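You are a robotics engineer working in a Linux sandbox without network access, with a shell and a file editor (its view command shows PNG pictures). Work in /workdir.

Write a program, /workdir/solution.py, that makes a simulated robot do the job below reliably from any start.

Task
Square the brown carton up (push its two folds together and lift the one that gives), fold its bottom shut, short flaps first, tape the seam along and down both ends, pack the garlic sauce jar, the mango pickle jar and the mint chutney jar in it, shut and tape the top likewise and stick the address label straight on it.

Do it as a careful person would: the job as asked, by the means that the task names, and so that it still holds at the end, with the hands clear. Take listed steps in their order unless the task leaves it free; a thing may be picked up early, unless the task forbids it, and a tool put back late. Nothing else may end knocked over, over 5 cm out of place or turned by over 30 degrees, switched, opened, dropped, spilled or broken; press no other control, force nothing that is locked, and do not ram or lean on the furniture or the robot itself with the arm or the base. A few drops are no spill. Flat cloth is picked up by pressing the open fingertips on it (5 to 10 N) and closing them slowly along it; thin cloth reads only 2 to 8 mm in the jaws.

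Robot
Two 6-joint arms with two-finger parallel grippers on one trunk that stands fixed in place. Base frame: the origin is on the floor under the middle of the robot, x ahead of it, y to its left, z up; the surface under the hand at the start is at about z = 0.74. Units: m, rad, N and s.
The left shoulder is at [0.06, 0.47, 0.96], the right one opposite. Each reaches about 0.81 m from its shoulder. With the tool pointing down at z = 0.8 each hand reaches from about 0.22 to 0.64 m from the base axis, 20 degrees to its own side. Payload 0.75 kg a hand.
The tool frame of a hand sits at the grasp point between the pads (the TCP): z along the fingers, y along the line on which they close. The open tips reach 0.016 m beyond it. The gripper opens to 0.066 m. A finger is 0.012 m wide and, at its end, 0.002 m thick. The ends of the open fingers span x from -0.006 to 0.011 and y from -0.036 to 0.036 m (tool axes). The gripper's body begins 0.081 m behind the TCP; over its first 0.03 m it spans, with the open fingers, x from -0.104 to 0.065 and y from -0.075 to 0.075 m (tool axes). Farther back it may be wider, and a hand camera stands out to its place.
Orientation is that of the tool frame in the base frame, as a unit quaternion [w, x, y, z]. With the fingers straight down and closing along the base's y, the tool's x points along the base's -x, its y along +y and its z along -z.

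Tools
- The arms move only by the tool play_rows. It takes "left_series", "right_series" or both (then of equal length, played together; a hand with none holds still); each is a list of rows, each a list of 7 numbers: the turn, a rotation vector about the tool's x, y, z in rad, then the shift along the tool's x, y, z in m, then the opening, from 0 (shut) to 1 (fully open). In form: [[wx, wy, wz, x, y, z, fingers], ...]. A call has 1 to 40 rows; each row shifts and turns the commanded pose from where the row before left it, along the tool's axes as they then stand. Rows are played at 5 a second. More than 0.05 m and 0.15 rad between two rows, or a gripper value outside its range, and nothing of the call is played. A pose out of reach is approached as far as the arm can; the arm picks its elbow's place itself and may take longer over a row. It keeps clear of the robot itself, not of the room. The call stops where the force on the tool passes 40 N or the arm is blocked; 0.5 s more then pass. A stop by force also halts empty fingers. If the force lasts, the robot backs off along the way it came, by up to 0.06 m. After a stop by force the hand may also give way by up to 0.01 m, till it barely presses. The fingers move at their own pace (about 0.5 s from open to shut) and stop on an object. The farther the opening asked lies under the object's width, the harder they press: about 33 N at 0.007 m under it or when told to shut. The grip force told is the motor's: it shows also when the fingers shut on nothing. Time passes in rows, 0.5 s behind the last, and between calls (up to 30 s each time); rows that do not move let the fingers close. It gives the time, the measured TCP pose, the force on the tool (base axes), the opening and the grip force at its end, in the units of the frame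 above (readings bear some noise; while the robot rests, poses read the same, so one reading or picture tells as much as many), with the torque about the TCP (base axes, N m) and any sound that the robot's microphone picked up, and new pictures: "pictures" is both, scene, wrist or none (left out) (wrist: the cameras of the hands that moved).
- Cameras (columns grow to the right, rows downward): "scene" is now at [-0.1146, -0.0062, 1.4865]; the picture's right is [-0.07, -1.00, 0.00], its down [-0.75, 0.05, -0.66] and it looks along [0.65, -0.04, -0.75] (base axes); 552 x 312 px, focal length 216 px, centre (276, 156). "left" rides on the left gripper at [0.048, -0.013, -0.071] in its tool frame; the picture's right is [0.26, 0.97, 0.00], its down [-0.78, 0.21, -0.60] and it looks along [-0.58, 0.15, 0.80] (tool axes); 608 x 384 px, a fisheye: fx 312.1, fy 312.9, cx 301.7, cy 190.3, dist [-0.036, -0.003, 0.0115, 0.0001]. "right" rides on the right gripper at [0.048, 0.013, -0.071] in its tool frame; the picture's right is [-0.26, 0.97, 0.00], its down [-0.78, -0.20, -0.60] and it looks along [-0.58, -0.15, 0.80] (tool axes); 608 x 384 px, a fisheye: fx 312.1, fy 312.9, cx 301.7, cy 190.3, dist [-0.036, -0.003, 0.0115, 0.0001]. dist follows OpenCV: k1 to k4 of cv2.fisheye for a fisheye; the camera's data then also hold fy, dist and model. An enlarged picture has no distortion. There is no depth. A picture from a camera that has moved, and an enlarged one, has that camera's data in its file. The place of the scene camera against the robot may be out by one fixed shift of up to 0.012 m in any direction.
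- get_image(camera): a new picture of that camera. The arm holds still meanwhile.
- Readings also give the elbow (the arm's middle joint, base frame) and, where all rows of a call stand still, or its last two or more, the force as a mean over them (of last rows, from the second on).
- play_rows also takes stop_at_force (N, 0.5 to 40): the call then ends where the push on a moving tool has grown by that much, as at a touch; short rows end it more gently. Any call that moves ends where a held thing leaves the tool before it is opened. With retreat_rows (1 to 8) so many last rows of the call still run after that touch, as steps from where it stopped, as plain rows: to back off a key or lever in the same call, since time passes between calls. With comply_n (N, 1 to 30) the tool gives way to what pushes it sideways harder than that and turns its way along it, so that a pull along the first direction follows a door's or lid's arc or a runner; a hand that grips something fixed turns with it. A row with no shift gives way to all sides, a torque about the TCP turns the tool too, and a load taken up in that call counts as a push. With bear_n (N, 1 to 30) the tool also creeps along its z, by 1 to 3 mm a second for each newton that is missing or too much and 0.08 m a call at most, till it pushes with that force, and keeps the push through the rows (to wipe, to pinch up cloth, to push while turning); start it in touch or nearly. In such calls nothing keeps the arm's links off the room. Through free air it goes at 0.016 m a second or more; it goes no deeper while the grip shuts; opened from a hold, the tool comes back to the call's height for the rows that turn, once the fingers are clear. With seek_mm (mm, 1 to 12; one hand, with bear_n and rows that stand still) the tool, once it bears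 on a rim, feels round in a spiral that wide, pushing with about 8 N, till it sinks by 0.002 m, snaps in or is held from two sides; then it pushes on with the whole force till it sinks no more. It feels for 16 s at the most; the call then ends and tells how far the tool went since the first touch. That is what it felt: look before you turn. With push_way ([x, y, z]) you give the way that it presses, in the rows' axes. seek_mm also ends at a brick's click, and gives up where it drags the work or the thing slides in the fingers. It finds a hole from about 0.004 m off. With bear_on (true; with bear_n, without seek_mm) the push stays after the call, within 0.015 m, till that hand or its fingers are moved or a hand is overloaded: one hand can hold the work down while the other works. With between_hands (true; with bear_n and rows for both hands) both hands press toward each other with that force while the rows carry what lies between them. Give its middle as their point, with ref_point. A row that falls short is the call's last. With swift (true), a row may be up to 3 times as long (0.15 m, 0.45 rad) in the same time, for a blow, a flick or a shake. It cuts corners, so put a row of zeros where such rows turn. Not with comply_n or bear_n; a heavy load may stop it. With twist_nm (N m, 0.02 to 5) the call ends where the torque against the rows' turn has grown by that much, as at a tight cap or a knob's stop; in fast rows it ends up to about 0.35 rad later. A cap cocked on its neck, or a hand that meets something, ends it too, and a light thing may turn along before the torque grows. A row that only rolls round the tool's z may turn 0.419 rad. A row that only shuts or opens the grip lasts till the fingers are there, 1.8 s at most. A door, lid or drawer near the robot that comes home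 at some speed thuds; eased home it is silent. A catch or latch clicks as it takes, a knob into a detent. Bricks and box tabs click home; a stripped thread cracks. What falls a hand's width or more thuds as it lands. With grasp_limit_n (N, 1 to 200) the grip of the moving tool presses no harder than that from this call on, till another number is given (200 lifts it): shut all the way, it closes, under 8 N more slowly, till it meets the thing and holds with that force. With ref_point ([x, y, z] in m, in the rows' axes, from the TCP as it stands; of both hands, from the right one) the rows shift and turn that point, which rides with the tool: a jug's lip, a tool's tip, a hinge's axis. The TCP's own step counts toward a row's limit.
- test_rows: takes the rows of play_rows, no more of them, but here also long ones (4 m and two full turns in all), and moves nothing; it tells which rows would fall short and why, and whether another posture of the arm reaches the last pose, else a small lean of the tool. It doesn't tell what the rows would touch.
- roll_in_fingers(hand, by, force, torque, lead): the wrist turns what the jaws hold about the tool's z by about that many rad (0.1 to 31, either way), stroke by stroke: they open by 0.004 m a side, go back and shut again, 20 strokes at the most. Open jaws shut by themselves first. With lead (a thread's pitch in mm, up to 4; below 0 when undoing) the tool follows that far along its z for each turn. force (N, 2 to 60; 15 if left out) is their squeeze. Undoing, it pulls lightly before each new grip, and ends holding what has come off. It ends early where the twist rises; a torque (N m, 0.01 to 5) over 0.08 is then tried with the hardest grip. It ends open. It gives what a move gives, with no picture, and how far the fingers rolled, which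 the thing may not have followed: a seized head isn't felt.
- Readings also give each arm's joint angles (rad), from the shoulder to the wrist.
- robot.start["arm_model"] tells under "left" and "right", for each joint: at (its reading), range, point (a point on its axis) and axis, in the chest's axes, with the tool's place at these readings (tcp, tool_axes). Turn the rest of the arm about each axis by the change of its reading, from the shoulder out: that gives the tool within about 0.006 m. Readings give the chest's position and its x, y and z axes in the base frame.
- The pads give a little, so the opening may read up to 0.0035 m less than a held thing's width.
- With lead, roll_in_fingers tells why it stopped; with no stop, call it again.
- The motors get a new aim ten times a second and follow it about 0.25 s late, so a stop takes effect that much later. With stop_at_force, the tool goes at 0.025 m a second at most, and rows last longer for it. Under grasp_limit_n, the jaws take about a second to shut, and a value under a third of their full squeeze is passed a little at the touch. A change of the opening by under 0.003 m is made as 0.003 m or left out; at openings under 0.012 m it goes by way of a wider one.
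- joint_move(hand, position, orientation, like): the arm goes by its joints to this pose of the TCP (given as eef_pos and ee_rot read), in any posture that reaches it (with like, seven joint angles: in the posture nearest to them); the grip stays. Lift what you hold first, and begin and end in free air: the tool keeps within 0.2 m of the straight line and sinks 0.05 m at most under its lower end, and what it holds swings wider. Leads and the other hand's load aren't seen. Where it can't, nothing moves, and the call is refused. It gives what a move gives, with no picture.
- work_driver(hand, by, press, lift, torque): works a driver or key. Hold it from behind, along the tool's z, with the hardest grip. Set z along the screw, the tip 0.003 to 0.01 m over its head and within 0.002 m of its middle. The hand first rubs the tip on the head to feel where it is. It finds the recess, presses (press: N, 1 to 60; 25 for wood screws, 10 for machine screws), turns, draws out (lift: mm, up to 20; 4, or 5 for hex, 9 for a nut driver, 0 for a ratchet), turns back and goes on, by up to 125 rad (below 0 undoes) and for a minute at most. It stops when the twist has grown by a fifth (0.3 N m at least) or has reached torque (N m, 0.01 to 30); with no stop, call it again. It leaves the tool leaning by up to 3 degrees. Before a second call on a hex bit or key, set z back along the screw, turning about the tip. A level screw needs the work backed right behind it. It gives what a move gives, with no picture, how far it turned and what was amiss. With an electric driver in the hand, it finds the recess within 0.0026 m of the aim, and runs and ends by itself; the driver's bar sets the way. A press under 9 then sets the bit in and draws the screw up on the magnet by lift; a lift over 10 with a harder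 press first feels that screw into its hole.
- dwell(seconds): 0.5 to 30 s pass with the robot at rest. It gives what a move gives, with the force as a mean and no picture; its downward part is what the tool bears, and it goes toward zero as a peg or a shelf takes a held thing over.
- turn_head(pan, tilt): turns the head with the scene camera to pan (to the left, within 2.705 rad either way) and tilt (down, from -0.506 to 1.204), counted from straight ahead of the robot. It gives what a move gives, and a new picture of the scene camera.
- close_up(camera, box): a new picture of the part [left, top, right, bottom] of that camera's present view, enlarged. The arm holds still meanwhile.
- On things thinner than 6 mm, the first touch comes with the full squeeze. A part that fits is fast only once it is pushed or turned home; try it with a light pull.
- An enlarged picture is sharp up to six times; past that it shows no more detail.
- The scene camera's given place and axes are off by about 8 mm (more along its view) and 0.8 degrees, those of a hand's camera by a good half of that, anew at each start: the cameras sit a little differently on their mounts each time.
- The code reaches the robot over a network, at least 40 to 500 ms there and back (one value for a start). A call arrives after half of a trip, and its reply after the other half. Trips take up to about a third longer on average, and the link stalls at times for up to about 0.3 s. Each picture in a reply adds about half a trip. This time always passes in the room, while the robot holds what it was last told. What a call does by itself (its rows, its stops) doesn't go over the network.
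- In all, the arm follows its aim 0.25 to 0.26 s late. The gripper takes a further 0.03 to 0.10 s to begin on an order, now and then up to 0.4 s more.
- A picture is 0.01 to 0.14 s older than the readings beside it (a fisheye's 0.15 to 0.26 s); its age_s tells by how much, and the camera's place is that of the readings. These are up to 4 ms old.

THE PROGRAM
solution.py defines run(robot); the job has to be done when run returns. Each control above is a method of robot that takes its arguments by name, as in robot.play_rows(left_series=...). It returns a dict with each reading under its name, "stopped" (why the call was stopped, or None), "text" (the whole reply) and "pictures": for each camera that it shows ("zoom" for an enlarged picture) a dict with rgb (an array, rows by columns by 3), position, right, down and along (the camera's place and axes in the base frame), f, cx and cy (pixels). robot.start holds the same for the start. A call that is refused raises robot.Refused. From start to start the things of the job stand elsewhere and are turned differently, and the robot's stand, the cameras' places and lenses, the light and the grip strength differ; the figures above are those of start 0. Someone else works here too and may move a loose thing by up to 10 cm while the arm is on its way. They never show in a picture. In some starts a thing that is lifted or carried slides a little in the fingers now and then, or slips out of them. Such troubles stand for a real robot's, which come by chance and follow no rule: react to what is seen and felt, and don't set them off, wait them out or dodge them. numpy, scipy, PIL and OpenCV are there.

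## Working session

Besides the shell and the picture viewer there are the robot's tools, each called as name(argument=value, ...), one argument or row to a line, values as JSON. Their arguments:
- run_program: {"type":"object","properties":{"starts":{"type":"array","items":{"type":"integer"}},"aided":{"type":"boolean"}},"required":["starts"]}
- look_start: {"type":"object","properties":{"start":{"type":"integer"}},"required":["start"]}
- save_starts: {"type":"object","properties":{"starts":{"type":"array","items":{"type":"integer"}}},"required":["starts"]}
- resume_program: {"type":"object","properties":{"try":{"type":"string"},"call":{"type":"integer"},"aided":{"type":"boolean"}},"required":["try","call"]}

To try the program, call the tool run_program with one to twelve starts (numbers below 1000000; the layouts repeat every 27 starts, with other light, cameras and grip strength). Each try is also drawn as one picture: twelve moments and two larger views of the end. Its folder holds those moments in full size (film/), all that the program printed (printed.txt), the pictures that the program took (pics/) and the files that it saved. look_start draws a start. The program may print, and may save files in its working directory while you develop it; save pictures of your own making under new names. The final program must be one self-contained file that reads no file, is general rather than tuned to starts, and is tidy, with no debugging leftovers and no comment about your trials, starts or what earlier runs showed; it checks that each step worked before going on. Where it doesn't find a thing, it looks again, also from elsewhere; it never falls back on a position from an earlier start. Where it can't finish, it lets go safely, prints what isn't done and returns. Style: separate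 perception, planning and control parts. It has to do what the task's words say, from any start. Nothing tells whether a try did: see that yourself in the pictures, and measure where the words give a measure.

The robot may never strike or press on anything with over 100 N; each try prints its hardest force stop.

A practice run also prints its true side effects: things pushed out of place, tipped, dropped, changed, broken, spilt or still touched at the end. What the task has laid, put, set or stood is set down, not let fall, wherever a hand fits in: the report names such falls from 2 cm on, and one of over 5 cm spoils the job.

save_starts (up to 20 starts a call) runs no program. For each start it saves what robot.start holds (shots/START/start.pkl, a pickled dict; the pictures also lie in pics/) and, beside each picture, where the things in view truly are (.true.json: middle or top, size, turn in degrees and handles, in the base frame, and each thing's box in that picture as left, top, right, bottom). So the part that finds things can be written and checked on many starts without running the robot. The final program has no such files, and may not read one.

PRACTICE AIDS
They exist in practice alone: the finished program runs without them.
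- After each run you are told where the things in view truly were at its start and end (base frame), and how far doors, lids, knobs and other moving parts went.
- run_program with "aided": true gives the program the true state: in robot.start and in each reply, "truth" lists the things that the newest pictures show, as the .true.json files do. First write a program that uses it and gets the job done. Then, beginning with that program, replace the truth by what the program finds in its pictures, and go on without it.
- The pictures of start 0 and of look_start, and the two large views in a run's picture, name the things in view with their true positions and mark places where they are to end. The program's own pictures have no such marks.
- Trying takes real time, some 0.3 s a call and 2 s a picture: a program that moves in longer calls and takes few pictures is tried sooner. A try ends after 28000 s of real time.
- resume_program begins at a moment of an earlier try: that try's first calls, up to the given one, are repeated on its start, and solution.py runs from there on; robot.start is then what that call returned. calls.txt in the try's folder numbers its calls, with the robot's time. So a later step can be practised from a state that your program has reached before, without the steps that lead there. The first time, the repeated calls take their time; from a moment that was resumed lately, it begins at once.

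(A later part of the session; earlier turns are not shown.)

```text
truly, parts that move: brown carton back bottom flap turns from 90 (shut) to 0 (open) degrees: 0 at the start, -1.5 to 90.3 on the way, 90 at the end; brown carton back wall turns from 90 (shut) to 0 (open) degrees: 178 at the start, 45 to 178 on the way, 90.4 at the end; brown carton right bottom flap turns from 90 (shut) to 0 (open) degrees: -0 at the start, -0 to 90.6 on the way, 89.7 at the end; brown carton front bottom flap turns from 90 (shut) to 0 (open) degrees: 0 at the start, 0 to 90.3 on the way, 90 at the end; brown carton back top flap turns from 90 (shut) to 0 (open) degrees: 0 at the start, -3.1 to 90.3 on the way, 89.7 at the end; brown carton left bottom flap turns from 90 (shut) to 0 (open) degrees: 0 at the start, 0 to 90 on the way, 89.7 at the end; brown carton left wall turns from 90 (shut) to 0 (open) degrees: 2 at the start, 2 to 135 on the way, 89.6 at the end; brown carton front top flap turns from 90 (shut) to 0 (open) degrees: 0 at the start, -1.5 to 90.3 on the way, 90.2 at the end
12:22:19 [215] Trouble in taping the bottom: the gun's roller does not run as it should
[548] Trouble in taping the top: the tape gun has slipped out of the right hand
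[797] The carton is packed, taped and labelled.
steps 0:134 1:212 2:329 3:583 4:644 5:878 6:986 7:1452 8:1511 cpu 88 13:11:26

start 306: the program ran to its end; ended at 1272 s after 567 calls; force stops 0; side effects: none; picture: runs/094_start306/film.png
truly, at the start (base frame, m): brown carton middle [0.46, -0.098, 0.742], turned -114.0 degrees; garlic sauce jar middle [0.309, 0.339, 0.782], turned -67.0 degrees; brown carton inside top [0.419, -0.08, 0.813], turned -114.0 degrees; mango pickle jar middle [0.34, 0.265, 0.782], turned -67.0 degrees; mint chutney jar middle [0.371, 0.191, 0.782], turned -67.0 degrees; address label middle [0.494, 0.208, 0.815], turned -93.0 degrees; brown carton left bottom flap middle [0.399, -0.032, 0.748], turned to 0.0 degrees (shut 90.0, open 0.0); brown carton front bottom flap middle [0.381, -0.063, 0.742], turned to 0.0 degrees (shut 90.0, open 0.0); brown carton left wall middle [0.474, -0.066, 0.748], turned to 2.0 degrees (shut 90.0, open 0.0); preserves board middle [0.34, 0.265, 0.744], turned -67.0 degrees; brown carton back bottom flap middle [0.324, -0.191, 0.751], turned to 0.0 degrees (shut 90.0, open 0.0); label feeder middle [0.527, 0.207, 0.777], turned -93.0 degrees; brown carton back wall middle [0.403, -0.226, 0.751], turned to 178.0 degrees (shut 90.0, open 0.0); brown carton left top flap middle [0.55, -0.1, 0.748], turned to 0.0 degrees (shut 90.0, open 0.0); brown carton front top flap middle [0.539, -0.133, 0.742], turned to 0.0 degrees (shut 90.0, open 0.0); brown carton back top flap middle [0.482, -0.261, 0.751], turned to 0.0 degrees (shut 90.0, open 0.0)
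truly, at the end (base frame, m): brown carton middle [0.428, -0.086, 0.792], turned -45.0 degrees; garlic sauce jar middle [0.372, -0.077, 0.78], turned 50.0 degrees; address label middle [0.403, -0.112, 0.845], turned -134.0 degrees; brown carton back top flap middle [0.351, -0.162, 0.843], turned to 89.9 degrees (shut 90.0, open 0.0); preserves board middle [0.34, 0.265, 0.744], turned -67.0 degrees; brown carton back wall middle [0.326, -0.188, 0.792], turned to 89.5 degrees (shut 90.0, open 0.0); brown carton right top flap middle [0.428, -0.187, 0.839], turned to 89.9 degrees (shut 90.0, open 0.0); red tape gun middle [0.447, -0.464, 0.769], turned -5.0 degrees; striped tea towel middle [-0.034, 0.68, 0.987], its own corners [[0.107, 0.687, 0.862], [-0.168, 0.693, 0.861], [-0.168, 0.671, 0.87], [0.106, 0.675, 0.869]], 6% lying open; brown carton right wall middle [0.453, -0.212, 0.792], turned to 90.5 degrees (shut 90.0, open 0.0); brown carton left top flap middle [0.326, -0.087, 0.839], turned to 89.9 degrees (shut 90.0, open 0.0); brown carton front top flap middle [0.403, -0.112, 0.843], turned to 90.3 degrees (shut 90.0, open 0.0)
truly, parts that move: brown carton left bottom flap turns from 90 (shut) to 0 (open) degrees: 0 at the start, 0 to 90 on the way, 89.7 at the end; brown carton front bottom flap turns from 90 (shut) to 0 (open) degrees: 0 at the start, 0 to 90.3 on the way, 90 at the end; brown carton left wall turns from 90 (shut) to 0 (open) degrees: 2 at the start, 2 to 135 on the way, 90.5 at the end; brown carton back bottom flap turns from 90 (shut) to 0 (open) degrees: 0 at the start, 0 to 90.3 on the way, 90 at the end; brown carton back wall turns from 90 (shut) to 0 (open) degrees: 178 at the start, 45 to 178 on the way, 89.5 at the end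; brown carton left top flap turns from 90 (shut) to 0 (open) degrees: 0 at the start, 0 to 90 on the way, 89.9 at the end; brown carton front top flap turns from 90 (shut) to 0 (open) degrees: 0 at the start, -1.4 to 90.3 on the way, 90.3 at the end; brown carton back top flap turns from 90 (shut) to 0 (open) degrees: 0 at the start, -2.3 to 90.3 on the way, 89.9 at the end
12:22:20 [449] Trouble in folding the top shut: stopped in row 20 (left hand): the arm was blocked
[567] The carton is packed, taped and labelled.
steps 0:174 1:268 2:394 3:581 4:639 5:900 6:1031 7:1199 8:1272 cpu 57 13:00:14

start 309: the program ran to its end; ended at 2002 s after 1081 calls; force stops 0; side effects: carton front top is still touched; tape gun is still touched; picture: runs/094_start309/film.png
truly, at the start (base frame, m): brown carton middle [0.401, -0.125, 0.742], turned -99.0 degrees; garlic sauce jar middle [0.355, 0.078, 0.782], turned 95.0 degrees; brown carton inside top [0.357, -0.118, 0.813], turned -99.0 degrees; mango pickle jar middle [0.348, 0.158, 0.782], turned 95.0 degrees; mint chutney jar middle [0.341, 0.238, 0.782], turned 95.0 degrees; address label middle [0.542, 0.202, 0.815], turned -77.0 degrees; brown carton left bottom flap middle [0.325, -0.077, 0.748], turned to 0.0 degrees (shut 90.0, open 0.0); brown carton front bottom flap middle [0.316, -0.111, 0.742], turned to 0.0 degrees (shut 90.0, open 0.0); brown carton left wall middle [0.407, -0.09, 0.748], turned to 2.0 degrees (shut 90.0, open 0.0); brown carton back bottom flap middle [0.294, -0.249, 0.751], turned to 0.0 degrees (shut 90.0, open 0.0); brown carton back wall middle [0.379, -0.263, 0.751], turned to 178.0 degrees (shut 90.0, open 0.0); brown carton left top flap middle [0.488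, -0.103, 0.748], turned to 0.0 degrees (shut 90.0, open 0.0); brown carton front top flap middle [0.486, -0.138, 0.742], turned to 0.0 degrees (shut 90.0, open 0.0); brown carton back top flap middle [0.464, -0.276, 0.751], turned to 0.0 degrees (shut 90.0, open 0.0); preserves board middle [0.348, 0.158, 0.744], turned 95.0 degrees; label feeder middle [0.574, 0.21, 0.777], turned -77.0 degrees
truly, at the end (base frame, m): brown carton middle [0.428, -0.083, 0.792], turned -47.0 degrees; mint chutney jar middle [0.366, -0.072, 0.78], turned -31.0 degrees; address label middle [0.542, 0.202, 0.815], turned -77.0 degrees; brown carton front top flap middle [0.402, -0.108, 0.843], turned to 90.3 degrees (shut 90.0, open 0.0); red tape gun middle [0.221, 0.031, 1.024], turned -47.0 degrees; brown carton back top flap middle [0.349, -0.157, 0.843], turned to 90.0 degrees (shut 90.0, open 0.0); brown carton left top flap middle [0.327, -0.08, 0.839], turned to 90.0 degrees (shut 90.0, open 0.0); brown carton back wall middle [0.323, -0.181, 0.792], turned to 90.2 degrees (shut 90.0, open 0.0); brown carton left wall middle [0.303, -0.054, 0.792], turned to 89.8 degrees (shut 90.0, open 0.0); brown carton left bottom flap middle [0.327, -0.08, 0.745], turned to 89.7 degrees (shut 90.0, open 0.0); carton leaflet middle [0.717, -0.161, 0.873], turned -88.0 degrees; preserves board middle [0.348, 0.158, 0.744], turned 95.0 degrees; label feeder middle [0.574, 0.21, 0.777], turned -77.0 degrees
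truly, parts that move: brown carton left bottom flap turns from 90 (shut) to 0 (open) degrees: 0 at the start, 0 to 90 on the way, 89.7 at the end; brown carton front bottom flap turns from 90 (shut) to 0 (open) degrees: 0 at the start, 0 to 90.3 on the way, 90 at the end; brown carton left wall turns from 90 (shut) to 0 (open) degrees: 2 at the start, 2 to 135 on the way, 89.8 at the end; brown carton back bottom flap turns from 90 (shut) to 0 (open) degrees: 0 at the start, 0 to 90.3 on the way, 90 at the end; brown carton back wall turns from 90 (shut) to 0 (open) degrees: 178 at the start, 45 to 178 on the way, 90.2 at the end; brown carton left top flap turns from 90 (shut) to 0 (open) degrees: 0 at the start, 0 to 90 on the way, 90 at the end; brown carton front top flap turns from 90 (shut) to 0 (open) degrees: 0 at the start, -1.6 to 90.3 on the way, 90.3 at the end; brown carton back top flap turns from 90 (shut) to 0 (open) degrees: 0 at the start, -2.3 to 90.3 on the way, 90 at the end
12:22:58 [877] Trouble in taping the top: the tape does not stick
steps 0:147 1:253 2:358 3:846 4:898 5:1068 6:1164 cpu 82 13:30:11

start 314: the program ran to its end; ended at 1513 s after 731 calls; force stops 0; side effects: none; picture: runs/094_start314/film.png
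truly, at the start (base frame, m): brown carton middle [0.471, -0.099, 0.742], turned -62.0 degrees; garlic sauce jar middle [0.416, 0.319, 0.782], turned -101.0 degrees; brown carton inside top [0.431, -0.12, 0.813], turned -62.0 degrees; mango pickle jar middle [0.401, 0.241, 0.782], turned -101.0 degrees; mint chutney jar middle [0.385, 0.162, 0.782], turned -101.0 degrees; address label middle [0.572, 0.152, 0.815], turned -80.0 degrees; brown carton left bottom flap middle [0.381, -0.107, 0.748], turned to 0.0 degrees (shut 90.0, open 0.0); preserves board middle [0.401, 0.241, 0.744], turned -101.0 degrees; brown carton front bottom flap middle [0.394, -0.14, 0.742], turned to 0.0 degrees (shut 90.0, open 0.0); brown carton left wall middle [0.454, -0.068, 0.748], turned to 2.0 degrees (shut 90.0, open 0.0); brown carton back bottom flap middle [0.46, -0.263, 0.751], turned to 0.0 degrees (shut 90.0, open 0.0); label feeder middle [0.604, 0.157, 0.777], turned -80.0 degrees; brown carton left top flap middle [0.527, -0.03, 0.748], turned to 0.0 degrees (shut 90.0, open 0.0); brown carton back wall middle [0.536, -0.223, 0.751], turned to 178.0 degrees (shut 90.0, open 0.0); brown carton front top flap middle [0.547, -0.059, 0.742], turned to 0.0 degrees (shut 90.0, open 0.0); brown carton back top flap middle [0.612, -0.183, 0.751], turned to 0.0 degrees (shut 90.0, open 0.0)
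truly, at the end (base frame, m): brown carton middle [0.436, -0.083, 0.792], turned -43.0 degrees; garlic sauce jar middle [0.373, -0.075, 0.78], turned -33.0 degrees; address label middle [0.41, -0.109, 0.845], turned -133.0 degrees; striped tea towel middle [0.016, 0.63, 0.987], its own corners [[0.157, 0.637, 0.862], [-0.118, 0.643, 0.861], [-0.118, 0.621, 0.87], [0.156, 0.625, 0.869]], 6% lying open; brown carton back top flap middle [0.362, -0.162, 0.843], turned to 89.9 degrees (shut 90.0, open 0.0); brown carton back wall middle [0.338, -0.188, 0.792], turned to 90.4 degrees (shut 90.0, open 0.0); brown carton right top flap middle [0.439, -0.184, 0.839], turned to 89.9 degrees (shut 90.0, open 0.0); red tape gun middle [0.486, -0.472, 0.769], turned 11.0 degrees; preserves board middle [0.401, 0.241, 0.744], turned -101.0 degrees; brown carton right wall middle [0.465, -0.208, 0.792], turned to 89.6 degrees (shut 90.0, open 0.0); brown carton left top flap middle [0.335, -0.086, 0.839], turned to 89.9 degrees (shut 90.0, open 0.0); brown carton front top flap middle [0.411, -0.109, 0.843], turned to 90.3 degrees (shut 90.0, open 0.0)
truly, parts that move: brown carton left bottom flap turns from 90 (shut) to 0 (open) degrees: 0 at the start, 0 to 90 on the way, 89.7 at the end; brown carton front bottom flap turns from 90 (shut) to 0 (open) degrees: 0 at the start, 0 to 90.3 on the way, 90 at the end; brown carton left wall turns from 90 (shut) to 0 (open) degrees: 2 at the start, 2 to 135 on the way, 89.6 at the end; brown carton back bottom flap turns from 90 (shut) to 0 (open) degrees: 0 at the start, 0 to 90.3 on the way, 90 at the end; brown carton left top flap turns from 90 (shut) to 0 (open) degrees: 0 at the start, 0 to 90 on the way, 89.9 at the end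; brown carton back wall turns from 90 (shut) to 0 (open) degrees: 178 at the start, 45 to 178 on the way, 90.4 at the end; brown carton front top flap turns from 90 (shut) to 0 (open) degrees: 0 at the start, -0.7 to 90.3 on the way, 90.3 at the end; brown carton back top flap turns from 90 (shut) to 0 (open) degrees: 0 at the start, -1.4 to 90.3 on the way, 89.9 at the end
12:22:20 [550] Trouble in packing the jars: the garlic sauce jar has slipped out of the right hand
[731] The carton is packed, taped and labelled.
steps 0:150 1:235 2:374 3:865 4:915 5:1183 6:1289 7:1447 8:1512 cpu 64 13:09:39
```

```bash
cd /workdir && python3 tmp/s1.py 94
```

```text
== 272
  233 b 48.2/47.9 lat (-14, -1) gap 21.8-23.5  U:111 T:11111111110ab D:110aaaaa  True
  319 b 41.1/41.4 lat (-16, 31) gap 21.8-23.1  U:110b T:11111111110aaaaa D:110aaaaa  True
  414 b 36.5/36.7 lat (-28, 16) gap 22.1-23.1  U:111 T:11111111110aaaaa D:110aaaaa  True
  732 b 35.9/36.4 lat (-13, 33) gap 21.8-23.1  U:10b0b T:0aaaaa0b0b0b0b0b10b111 D:111  True
  826 b 37.7/37.9 lat (-1, 4) gap 21.8-23.1  U:111 T:11111111111 D:111  True
  893 b 37.6/37.9 lat (-4, 2) gap 22.1-22.8  U:111 T:11111111111 D:111  True
== 278
  185 b 51.0/51.6 lat (-20, 24) gap 22.0-23.4  U:111 T:1110ab0b0b0b0b0aaaaa11 D:110aaaaa  True
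  282 b 51.1/51.2 lat (-13, -6) gap 22.0-23.4  U:111 T:11111111111 D:110aaaaa  True
  354 b 51.5/51.8 lat (-15, -9) gap 22.0-23.1  U:110b T:1110b0b0b0b0b0b0b0b D:110aaaaa  True
== 286
  213 b 49.4/49.4 lat (-11, -6) gap 21.8-22.9  U:110b T:11111111111 D:110aaaaa  True
  296 b 48.7/49.3 lat (-8, -3) gap 21.8-23.3  U:111 T:11111111111 D:110aaaaa  True
  371 b 47.4/48.0 lat (-9, -5) gap 21.8-23.3  U:111 T:11111111111 D:110aaaaa  True
  675 b 49.9/49.9 lat (-8, -4) gap 21.8-22.6  U:111 T:11111111111 D:111  True
  735 b 49.5/49.7 lat (-12, -5) gap 21.8-22.6  U:111 T:11111111111 D:111  True
== 290
  203 b 48.4/47.9 lat (-14, -6) gap 21.9-23.5  U:111 T:1110b0b0ab11111 D:110aaaaa  True
  295 b 48.2/48.3 lat (-14, -8) gap 21.9-22.3  U:111 T:1110b1111111 D:111  True
  606 b 49.3/48.8 lat (-13, -7) gap 21.9-22.3  U:111 T:11111111111 D:111  True
== 294
  234 b 36.3/36.4 lat (-8, -3) gap 22.0-22.2  U:111 T:11111111111 D:111  True
  519 b 38.0/37.9 lat (-6, -2) gap 22.0-22.0  U:111 T:11111111111 D:111  True
== 297
  190 b 38.1/38.6 lat (-7, 2) gap 22.1-23.1  U:111 T:11111111111 D:110aaaaa  True
  261 b 38.7/39.0 lat (-8, 0) gap 21.8-23.5  U:111 T:11111111111 D:110aaaaa  True
  334  lat  gap 22.1-0.0   !the tape gun is not to be seen
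  364 b 43.4/43.7 lat (-5, 7) gap 22.1-23.5  U:111 T:11111111111 D:110aaaaa  True
  439 b 38.2/38.3 lat (-7, 2) gap 22.1-23.1  U:111 T:11111111111 D:110aaaaa  True
  511 b 38.9/38.8 lat (-10, -3) gap 22.1-23.1  U:111 T:11111111111 D:110aaaaa  True
  804 b 39.8/39.0 lat (-11, 0) gap 22.1-23.1  U:111 T:11111111111 D:111  True
  873 b 38.4/38.4 lat (-7, -1) gap 22.1-22.4  U:111 T:11111111111 D:111  True
  940 b 40.9/41.2 lat (-5, 1) gap 21.8-22.8  U:111 T:11111111111 D:111  True
== 300
  193 b 41.4/41.6 lat (-8, -5) gap 21.8-22.6  U:111 T:11111111111 D:110aaaaa  True
  267 b 35.6/35.7 lat (-6, -1) gap 21.8-21.8  U:111 T:11111111111 D:111  True
  563 b 35.8/36.1 lat (-4, -1) gap 21.8-22.2  U:111 T:11111111111 D:111  True
== 301
  193 b 39.7/39.9 lat (-28, 17) gap 22.0-23.0  U:111 T:111111110aaaaa11 D:110aaaaa  True
  281 b 47.9/48.1 lat (-10, -3) gap 22.0-23.2  U:111 T:11111111111 D:110aaaaa  True
  355 b 40.6/40.5 lat (-9, -3) gap 22.0-23.0  U:111 T:11111111111 D:110aaaaa  True
  620 b 49.4/49.4 lat (-15, -4) gap 22.0-22.1  U:111 T:11111110ab111 D:111  True
  688 b 48.9/48.9 lat (-11, -5) gap 22.0-22.1  U:111 T:11111111111 D:111  True
== 304
  192 b 52.1/52.5 lat (-12, -10) gap 21.8-23.0  U:110b T:11  !the gun's roller does not run 
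  244 b 48.2/48.7 lat (-10, -7) gap 21.8-22.7  U:111 T:11111111111 D:111  True
  565 b 48.7/47.9 lat (-12, -9) gap 21.8-23.5  U:110b T:11111111111 D:0ab10b  True
  634 b 49.1/49.1 lat (-11, -6) gap 22.1-23.0  U:111 T:11111111111 D:0ab0b1  True
  702 b 49.8/50.0 lat (-11, -7) gap 22.1-22.7  U:111 T:11111111111 D:111  True
== 306
  197 b 35.9/36.5 lat (-10, -3) gap 21.8-22.4  U:111 T:11111111111 D:111  True
  486 b 35.6/36.2 lat (-5, -1) gap 21.8-22.4  U:111 T:11111111111 D:111  True
== 309
  209 b 51.1/51.4 lat (-11, -2) gap 21.8-23.0  U:111 T:11111111111 D:110aaaaa  True
  289 b 50.4/49.8 lat (-18, -5) gap 21.8-23.0  U:111 T:1110b0ab111111 D:110aaaaa  True
  374 b 50.5/49.9 lat (-15, 2) gap 21.8-23.0  U:111 T:1111111110ab1 D:110aaaaa  True
  654 b 49.4/49.3 lat (-12, -5) gap 21.8-22.6  U:10b1 T:11111111111 D:111  True
  726 b 49.6/49.1 lat (-15, -2) gap 21.8-23.0  U:10aaaaa0b T:111110ab0b0b0b0b1 D:111  True
  820 b 53.1/53.0 lat (-81, 6) gap 21.8-22.2  U:10b0b T:0aaaaa0aaaaa0aaaaa  !the tape does not stick
  902 b 48.8/48.5 lat (-11, -3) gap 21.8-22.6  U:111 T:11111111111 D:111  True
  970 b 48.9/48.1 lat (-10, -4) gap 21.8-23.0  U:111 T:11111111111 D:111  True
  1037 b 52.6/52.2 lat (-10, -5) gap 21.8-22.2  U:111 T:11111111111 D:111 
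== 314
  203 b 35.5/36.0 lat (-4, 0) gap 22.0-23.0  U:111 T:10b111111111 D:110aaaaa  True
  283 b 36.5/37.1 lat (-3, 0) gap 22.0-22.8  U:111 T:11111111111 D:110aaaaa  True
  359 b 35.3/35.5 lat (-6, 1) gap 22.0-21.9  U:111 T:11111111111 D:111  True
  642 b 38.3/39.0 lat (-4, -2) gap 22.0-21.9  U:111 T:11111111111 D:111  True
```

```bash
cd /workdir
grep -n "lay_strip" runs/094_start297/log.txt | head -4; awk '$1>=190 && $1<=245' runs/094_start297/log.txt | cut -c1-200
```

```text
55: 190   354 > lay_strip
83: 244   462 lay_strip 2 
94: 261   498 > lay_strip
122: 316   608 lay_strip 2 
 190   354 > lay_strip
 190   354   > start r:None:1.00
 193   362   find_grip (-41 -20 -7) beta 38.1 roller-in-hand (149 31 107) | TRUE (-41 -19 -11) beta 38.6 roller-in-hand (149 33 105) 
 194   364   > start l:(-0.06,0,0,40,-1):0.80
 201   381   push roll (121 -43) x1 rips 1 felt (2 0 0) gap 0.0218 TRUE roller (121 -5 -46) axis [-0.01 -1.   -0.  ] carton (397 -143 864) y-45.7 (0 0) n1 
 203   383   push roll (121 -24) x1 rips 1 felt (5 0 0) gap 0.0221 TRUE roller (121 -4 -32) axis [-0.01 -1.   -0.  ] carton (396 -143 864) y-45.6 (0 0) n2 
 204   384   push roll (121 -5) x1 rips 1 felt (5 0 0) gap 0.0224 TRUE roller (121 -5 -16) axis [-0.01 -1.    0.  ] carton (396 -142 864) y-45.7 (0 0) n3 
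 206   390   push roll (99 14) x1 rips 1 felt (0 0 0) gap 0.0218 TRUE roller (101 2 12) axis [-0.03 -1.   -0.03] carton (396 -141 862) y-45.6 (0 0) n4 
 208   393   push roll (80 14) x1 rips 1 felt (-2 0 0) gap 0.0218 TRUE roller (79 -7 13) axis [-0.01 -1.   -0.02] carton (396 -141 862) y-45.6 (0 0) n5 
 209   394   push roll (60 14) x1 rips 1 felt (-2 0 0) gap 0.0218 TRUE roller (63 -5 13) axis [ 0.01 -1.   -0.02] carton (396 -141 862) y-45.6 (0 0) n6 
 210   396   push roll (41 14) x1 rips 1 felt (-2 0 0) gap 0.0218 TRUE roller (42 -5 13) axis [ 0.01 -1.   -0.02] carton (396 -141 862) y-45.6 (0 0) n7 
 213   407   push roll (21 14) x1 rips 1 felt (-2 0 0) gap 0.0218 TRUE roller (24 -5 14) axis [ 0.03 -1.   -0.01] carton (396 -142 861) y-45.7 (0 0) n8 
 214   409   push roll (2 14) x1 rips 1 felt (-2 0 0) gap 0.0218 TRUE roller (6 -4 14) axis [ 0.03 -1.   -0.02] carton (396 -142 861) y-45.5 (0 0) n9 
 215   411   push roll (-18 14) x1 rips 1 felt (-2 0 0) gap 0.0218 TRUE roller (-14 -5 14) axis [ 0.01 -1.   -0.02] carton (396 -142 861) y-45.5 (0 0) n10 
 216   412   push roll (-38 14) x1 rips 1 felt (-2 0 0) gap 0.0218 TRUE roller (-32 -4 14) axis [ 0.02 -1.   -0.02] carton (396 -142 861) y-45.5 (0 0) n11 
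 217   414   push roll (-57 14) x1 rips 1 felt (-2 0 0) gap 0.0218 TRUE roller (-52 -5 14) axis [ 0.01 -1.   -0.02] carton (396 -142 861) y-45.5 (0 0) n12 
 218   415   push roll (-76 14) x1 rips 1 felt (-2 0 0) gap 0.0218 TRUE roller (-72 -6 14) axis [ 0.01 -1.   -0.01] carton (396 -142 861) y-45.5 (0 0) n13 
 219   417   push roll (-96 14) x1 rips 1 felt (-2 0 0) gap 0.0218 TRUE roller (-91 -5 13) axis [ 0.01 -1.   -0.02] carton (396 -142 861) y-45.5 (0 0) n14 
 219   417   > start l:(0.0,0.05,-50,60,1):0.54
 225   431   push roll (-121 -8) x1 rips 1 felt (0 0 0) gap 0.0221 TRUE roller (-121 -6 -11) axis [ 0.02 -1.   -0.02] carton (394 -143 862) y-45.7 (0 0) n15 
 228   434   push roll (-121 -26) x1 rips 1 felt (3 0 0) gap 0.0224 TRUE roller (-121 -6 -34) axis [ 0.01 -1.   -0.02] carton (394 -143 862) y-45.7 (0 0) n16 
 230   437   push roll (-121 -45) x1 rips 0 felt (3 0 0) gap 0.0228 TRUE roller (-122 -6 -57) axis [ 0.   -1.   -0.02] carton (394 -143 862) y-45.7 (0 0) n16 
 232   439   push roll (-121 -45) x1.2 rips 0 felt (3 0 0) gap 0.0228 TRUE roller (-121 -7 -62) axis [-0.   -1.   -0.01] carton (394 -143 862) y-45.7 (0 5) n16 
 234   442   push roll (-121 -45) x1.2 rips 0 felt (3 0 0) gap 0.0228 TRUE roller (-121 4 -59) axis [-0.01 -1.   -0.02] carton (395 -143 862) y-45.5 (11 2) n16 
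 236   445   push roll (-121 -45) x1.2 rips 0 felt (3 0 0) gap 0.0231 TRUE roller (-121 -19 -57) axis [-0.01 -1.   -0.02] carton (395 -143 862) y-45.5 (-11 2) n16 
 238   448   push roll (-121 -45) x1.2 rips 0 felt (3 0 0) gap 0.0231 TRUE roller (-121 15 -61) axis [-0.01 -1.   -0.02] carton (395 -143 862) y-45.5 (22 2) n16 
 240   452   push roll (-121 -45) x1.2 rips 0 felt (3 0 0) gap 0.0231 TRUE roller (-121 -29 -59) axis [-0.01 -1.   -0.02] carton (395 -143 862) y-45.5 (-22 2) n16 
 242   456   heard snap
 244   462 lay_strip 2 
 244   462 > lay_gun (474 -483 769)
```

```bash
cd /workdir && grep -n "class Lid" -A95 src/d_plan.py
```

```text
403:class Lid:
404-    """Hand poses for work on the upper end of the standing carton. Its frame lies in the middle of the rim."""
405-
406-    # The tape's way, in stretches: the roller's place along and over the lid, the handle's rise, and the push along and upward.
407-    COME = [(0.16, 0.05, 115, 0, 0), (0.136, -0.044, 122, 0, 0)]
408-    UP = [(0.1207, z, 120 - 45 * z, -5.7, 0) for z in (-0.043, -0.024, -0.005)]
409-    ROUND = [(0.134, -0.002, 116, 0, 0), (0.133, 0.012, 110, 0, 0), (0.123, 0.026, 98, 0, 0), (0.097, 0.027, 85, 0, 0)]
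410-    TOP = [(x, 0.014, 64 + 210 * x, 0, -7.5 - 10 * x) for x in np.linspace(0.099, -0.096, 11)]
411-    OVER = [(-0.118, 0.022, 36, 0, 0), (-0.135, 0.012, 28, 0, 0), (-0.135, -0.008, 28, 0, 0)]
412-    DOWN = [(-0.1207, z, 28, 5.7, 0) for z in (-0.008, -0.026, -0.045)]
413-    LEAVE = [(-0.138, -0.044, 34, 0, 0), (-0.17, 0.05, 50, 0, 0)]
414-    STROKE = COME + UP + ROUND + TOP + OVER + DOWN + LEAVE
415-    TACKS, ROLLS = 4, 11
416-
417-    def __init__(self, carton, half_turn=False):
418-        self.carton = carton.but(K=carton.K @ pose([0, 0, 0], rot(Z, 180 * half_turn)))
419-        self.T = self.carton.K @ pose(HALF[2] * Z, np.eye(3))
420-
421-    def blocks(self, angles):
422-        return self.carton.but(upper=angles).blocks()
423-
424-    @staticmethod
425-    def on_flap(side, angle, radius):
426-        """A point on the outer face of a flap that is folded by this angle, and the face's normal."""
427-        out, t = OUTWARD[side], np.radians(angle)
428-        hinge = out * (HALF[1 - side % 2] - CARD / 2) - Z * CARD * (side % 2)
429-        normal = out * np.cos(t) + Z * np.sin(t)
430-        return hinge + radius * (Z * np.cos(t) - out * np.sin(t)) + normal * CARD / 2, normal
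431-
432-    def touch(self, point, normal, R, finger=0.0):
433-        return self.T @ put([0, finger, TIP], point + normal * 0.006 * abs(R[:, 0] @ normal), R)
434-
435-    def fold(self, side, angles, flip, last, radius=0.052):
436-        """Fingertips that lead a flap through these angles, always nearly square to it, from a pose clear of it."""
437-        out, poses = OUTWARD[side], []
438-        for angle, gap in [(angles[0], 0.04)] + [(a, 0.0) for a in angles]:
439-            point, normal = self.on_flap(side, angle, radius)
440-            poses.append(self.touch(point + gap * normal, normal, axes(lean(-out, np.interp(angle, [0, 60, 90], [78, 30, last])), x=flip * out)))
441-        return poses
442-
443-    def astride(self, end, flip, inner, roll, rise, gap):
444-        """The pose of fingers that reach round the far flap from one end, rolled about its hinge, with the inner fingertip at a point."""
445-        up, normal = rot(X, roll) @ Z, rot(X, roll) @ Y
446-        R = axes(-(end * X * np.cos(np.radians(rise)) + up * np.sin(np.radians(rise))), y=flip * normal)
447-        return self.T @ put([0, -flip * gap / 2, TIP], inner * np.array([end, 1, 1]), R)
448-
449-    def hook(self, end, flip, rise):
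450-        """Poses, openings and flap angles as the inner finger holds a short flap down and the outer one tips the far flap over it; then away."""
451-        first = np.clip(self.carton.upper[FAR], 0, 35)
452-        keys = [((x, y - z * np.tan(np.radians(first)), z), first, gap) for x, y, z, gap in ((0.13, 0.052, 0.1, 0.042), (0.095, 0.056, 0.028, 0.032))]
453-        keys += [((0.078, 0.061, 0.0015), roll, gap) for roll, gap in zip(np.linspace(first, 52, self.ROLLS), np.linspace(0.021, 0.014, self.ROLLS))]
454-        keys += [((0.082, 0.056, 0.004), 48, 0.03), ((0.15, 0.0, 0.055), 48, 0.036)]
455-        poses = [self.astride(end, flip, inner, roll, rise, gap) for inner, roll, gap in keys]
456-        return poses, [gap / JAW for *_, gap in keys], [max(roll - 9, first) for _, roll, _ in keys]
457-
458-    def crease(self, flip, rise, angles, aside):
459-        """Poses, openings and flap angles as a hand comes from the right, pinches the far flap's end, bends it through these angles and leaves."""
460-        wide, poses = np.interp(angles[0], [0, 43], [0.04, 0.026]), []
461-        keys = [(0.155, angles[0], wide), (0.086, angles[0], wide)] + [(0.086, a, 0) for a in angles] + [(0.086, 36, 0.03), (0.145, 36, 0.03)]
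462-        for x, angle, gap in keys:
463-            point, normal = self.on_flap(FAR, angle, 0.046 + (x - 0.086) * np.tan(np.radians(rise)))
464-            poses.append(self.astride(1, flip, point + x * X + aside * Y - normal * (CARD + gap) / 2, angle + 4 * (angle > 50), rise, gap))
465-        return poses, [gap / JAW for *_, gap in keys], [angle for _, angle, _ in keys]
466-
467-    def shut(self, flip, rise, yaw, first):
468-        """Poses and flap angles as the shut fingers, coming from the right, lead the far flap down from its first angle and leave it."""
469-        R = axes(lean(-heading(yaw), 90 - rise), y=flip * rot(Z, yaw) @ Y)
470-        poses, angles = [], (first, *np.linspace(first, 100, 6), 55)
471-        for angle, gap in zip(angles, (0.035, 0.008, 0, 0, 0, 0, 0, 0.05)):
472-            point, normal = self.on_flap(FAR, angle, 0.054)
473-            poses.append(self.touch(point + gap * normal + X * 0.012 * (angle / 90) ** 2, normal, R))
474-        return poses, angles
475-
476-    def holds(self, spots, turns, above):
477-        """Choices of open fingertips over and on the lid, leaning this many degrees round from its length."""
478-        choices = []
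479-        for (x, y), turn, slant, flip in itertools.product(spots, turns, (25, 40, 50, 60), (1, -1)):
480-            R = axes(lean(heading(turn), slant), y=flip * heading(turn + 90))
481-            choices.append(([self.touch(np.array([x, y, CARD / 2 + h]), Z, R) for h in (above, 0.0)], 0.005 * slant, (x, y, turn, slant, flip)))
482-        return choices
483-
484-    def stroke(self, grip, keys):
485-        """Poses of the hand that leads the gun through these keys of its way, and the roller's pushes."""
486-        poses = [self.T @ put(ROLLER, [x, 0, z], rot(Y, rise) @ np.column_stack([X, Z, -Y])) @ grip for x, z, rise, _, _ in keys]
487-        return poses, [self.T[:3, :3] @ [along, 0, up] for *_, along, up in keys]
488-
489-
490-def plan_gun(gun, grip, blocks):
491-    """The right hand's ways down to the gun's handle; a little askew where the wrist would be at its end."""
492-    choices = []
493-    for askew in (0, -4, 4, -8, 8, -12, 12):
494-        T = gun @ grip
495-        T = turned(T, rot(Z, askew), T[:3, 3])
496-        above = turned(T, rot(gun[:3, 1], -18), T[:3, 3])
497-        choices.append(([shifted(above, 0.11 * Z), shifted(T, 0.03 * Z), T], 0.03 * abs(askew), askew))
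498-    return find_ways("right", choices, 0.75, blocks)
```

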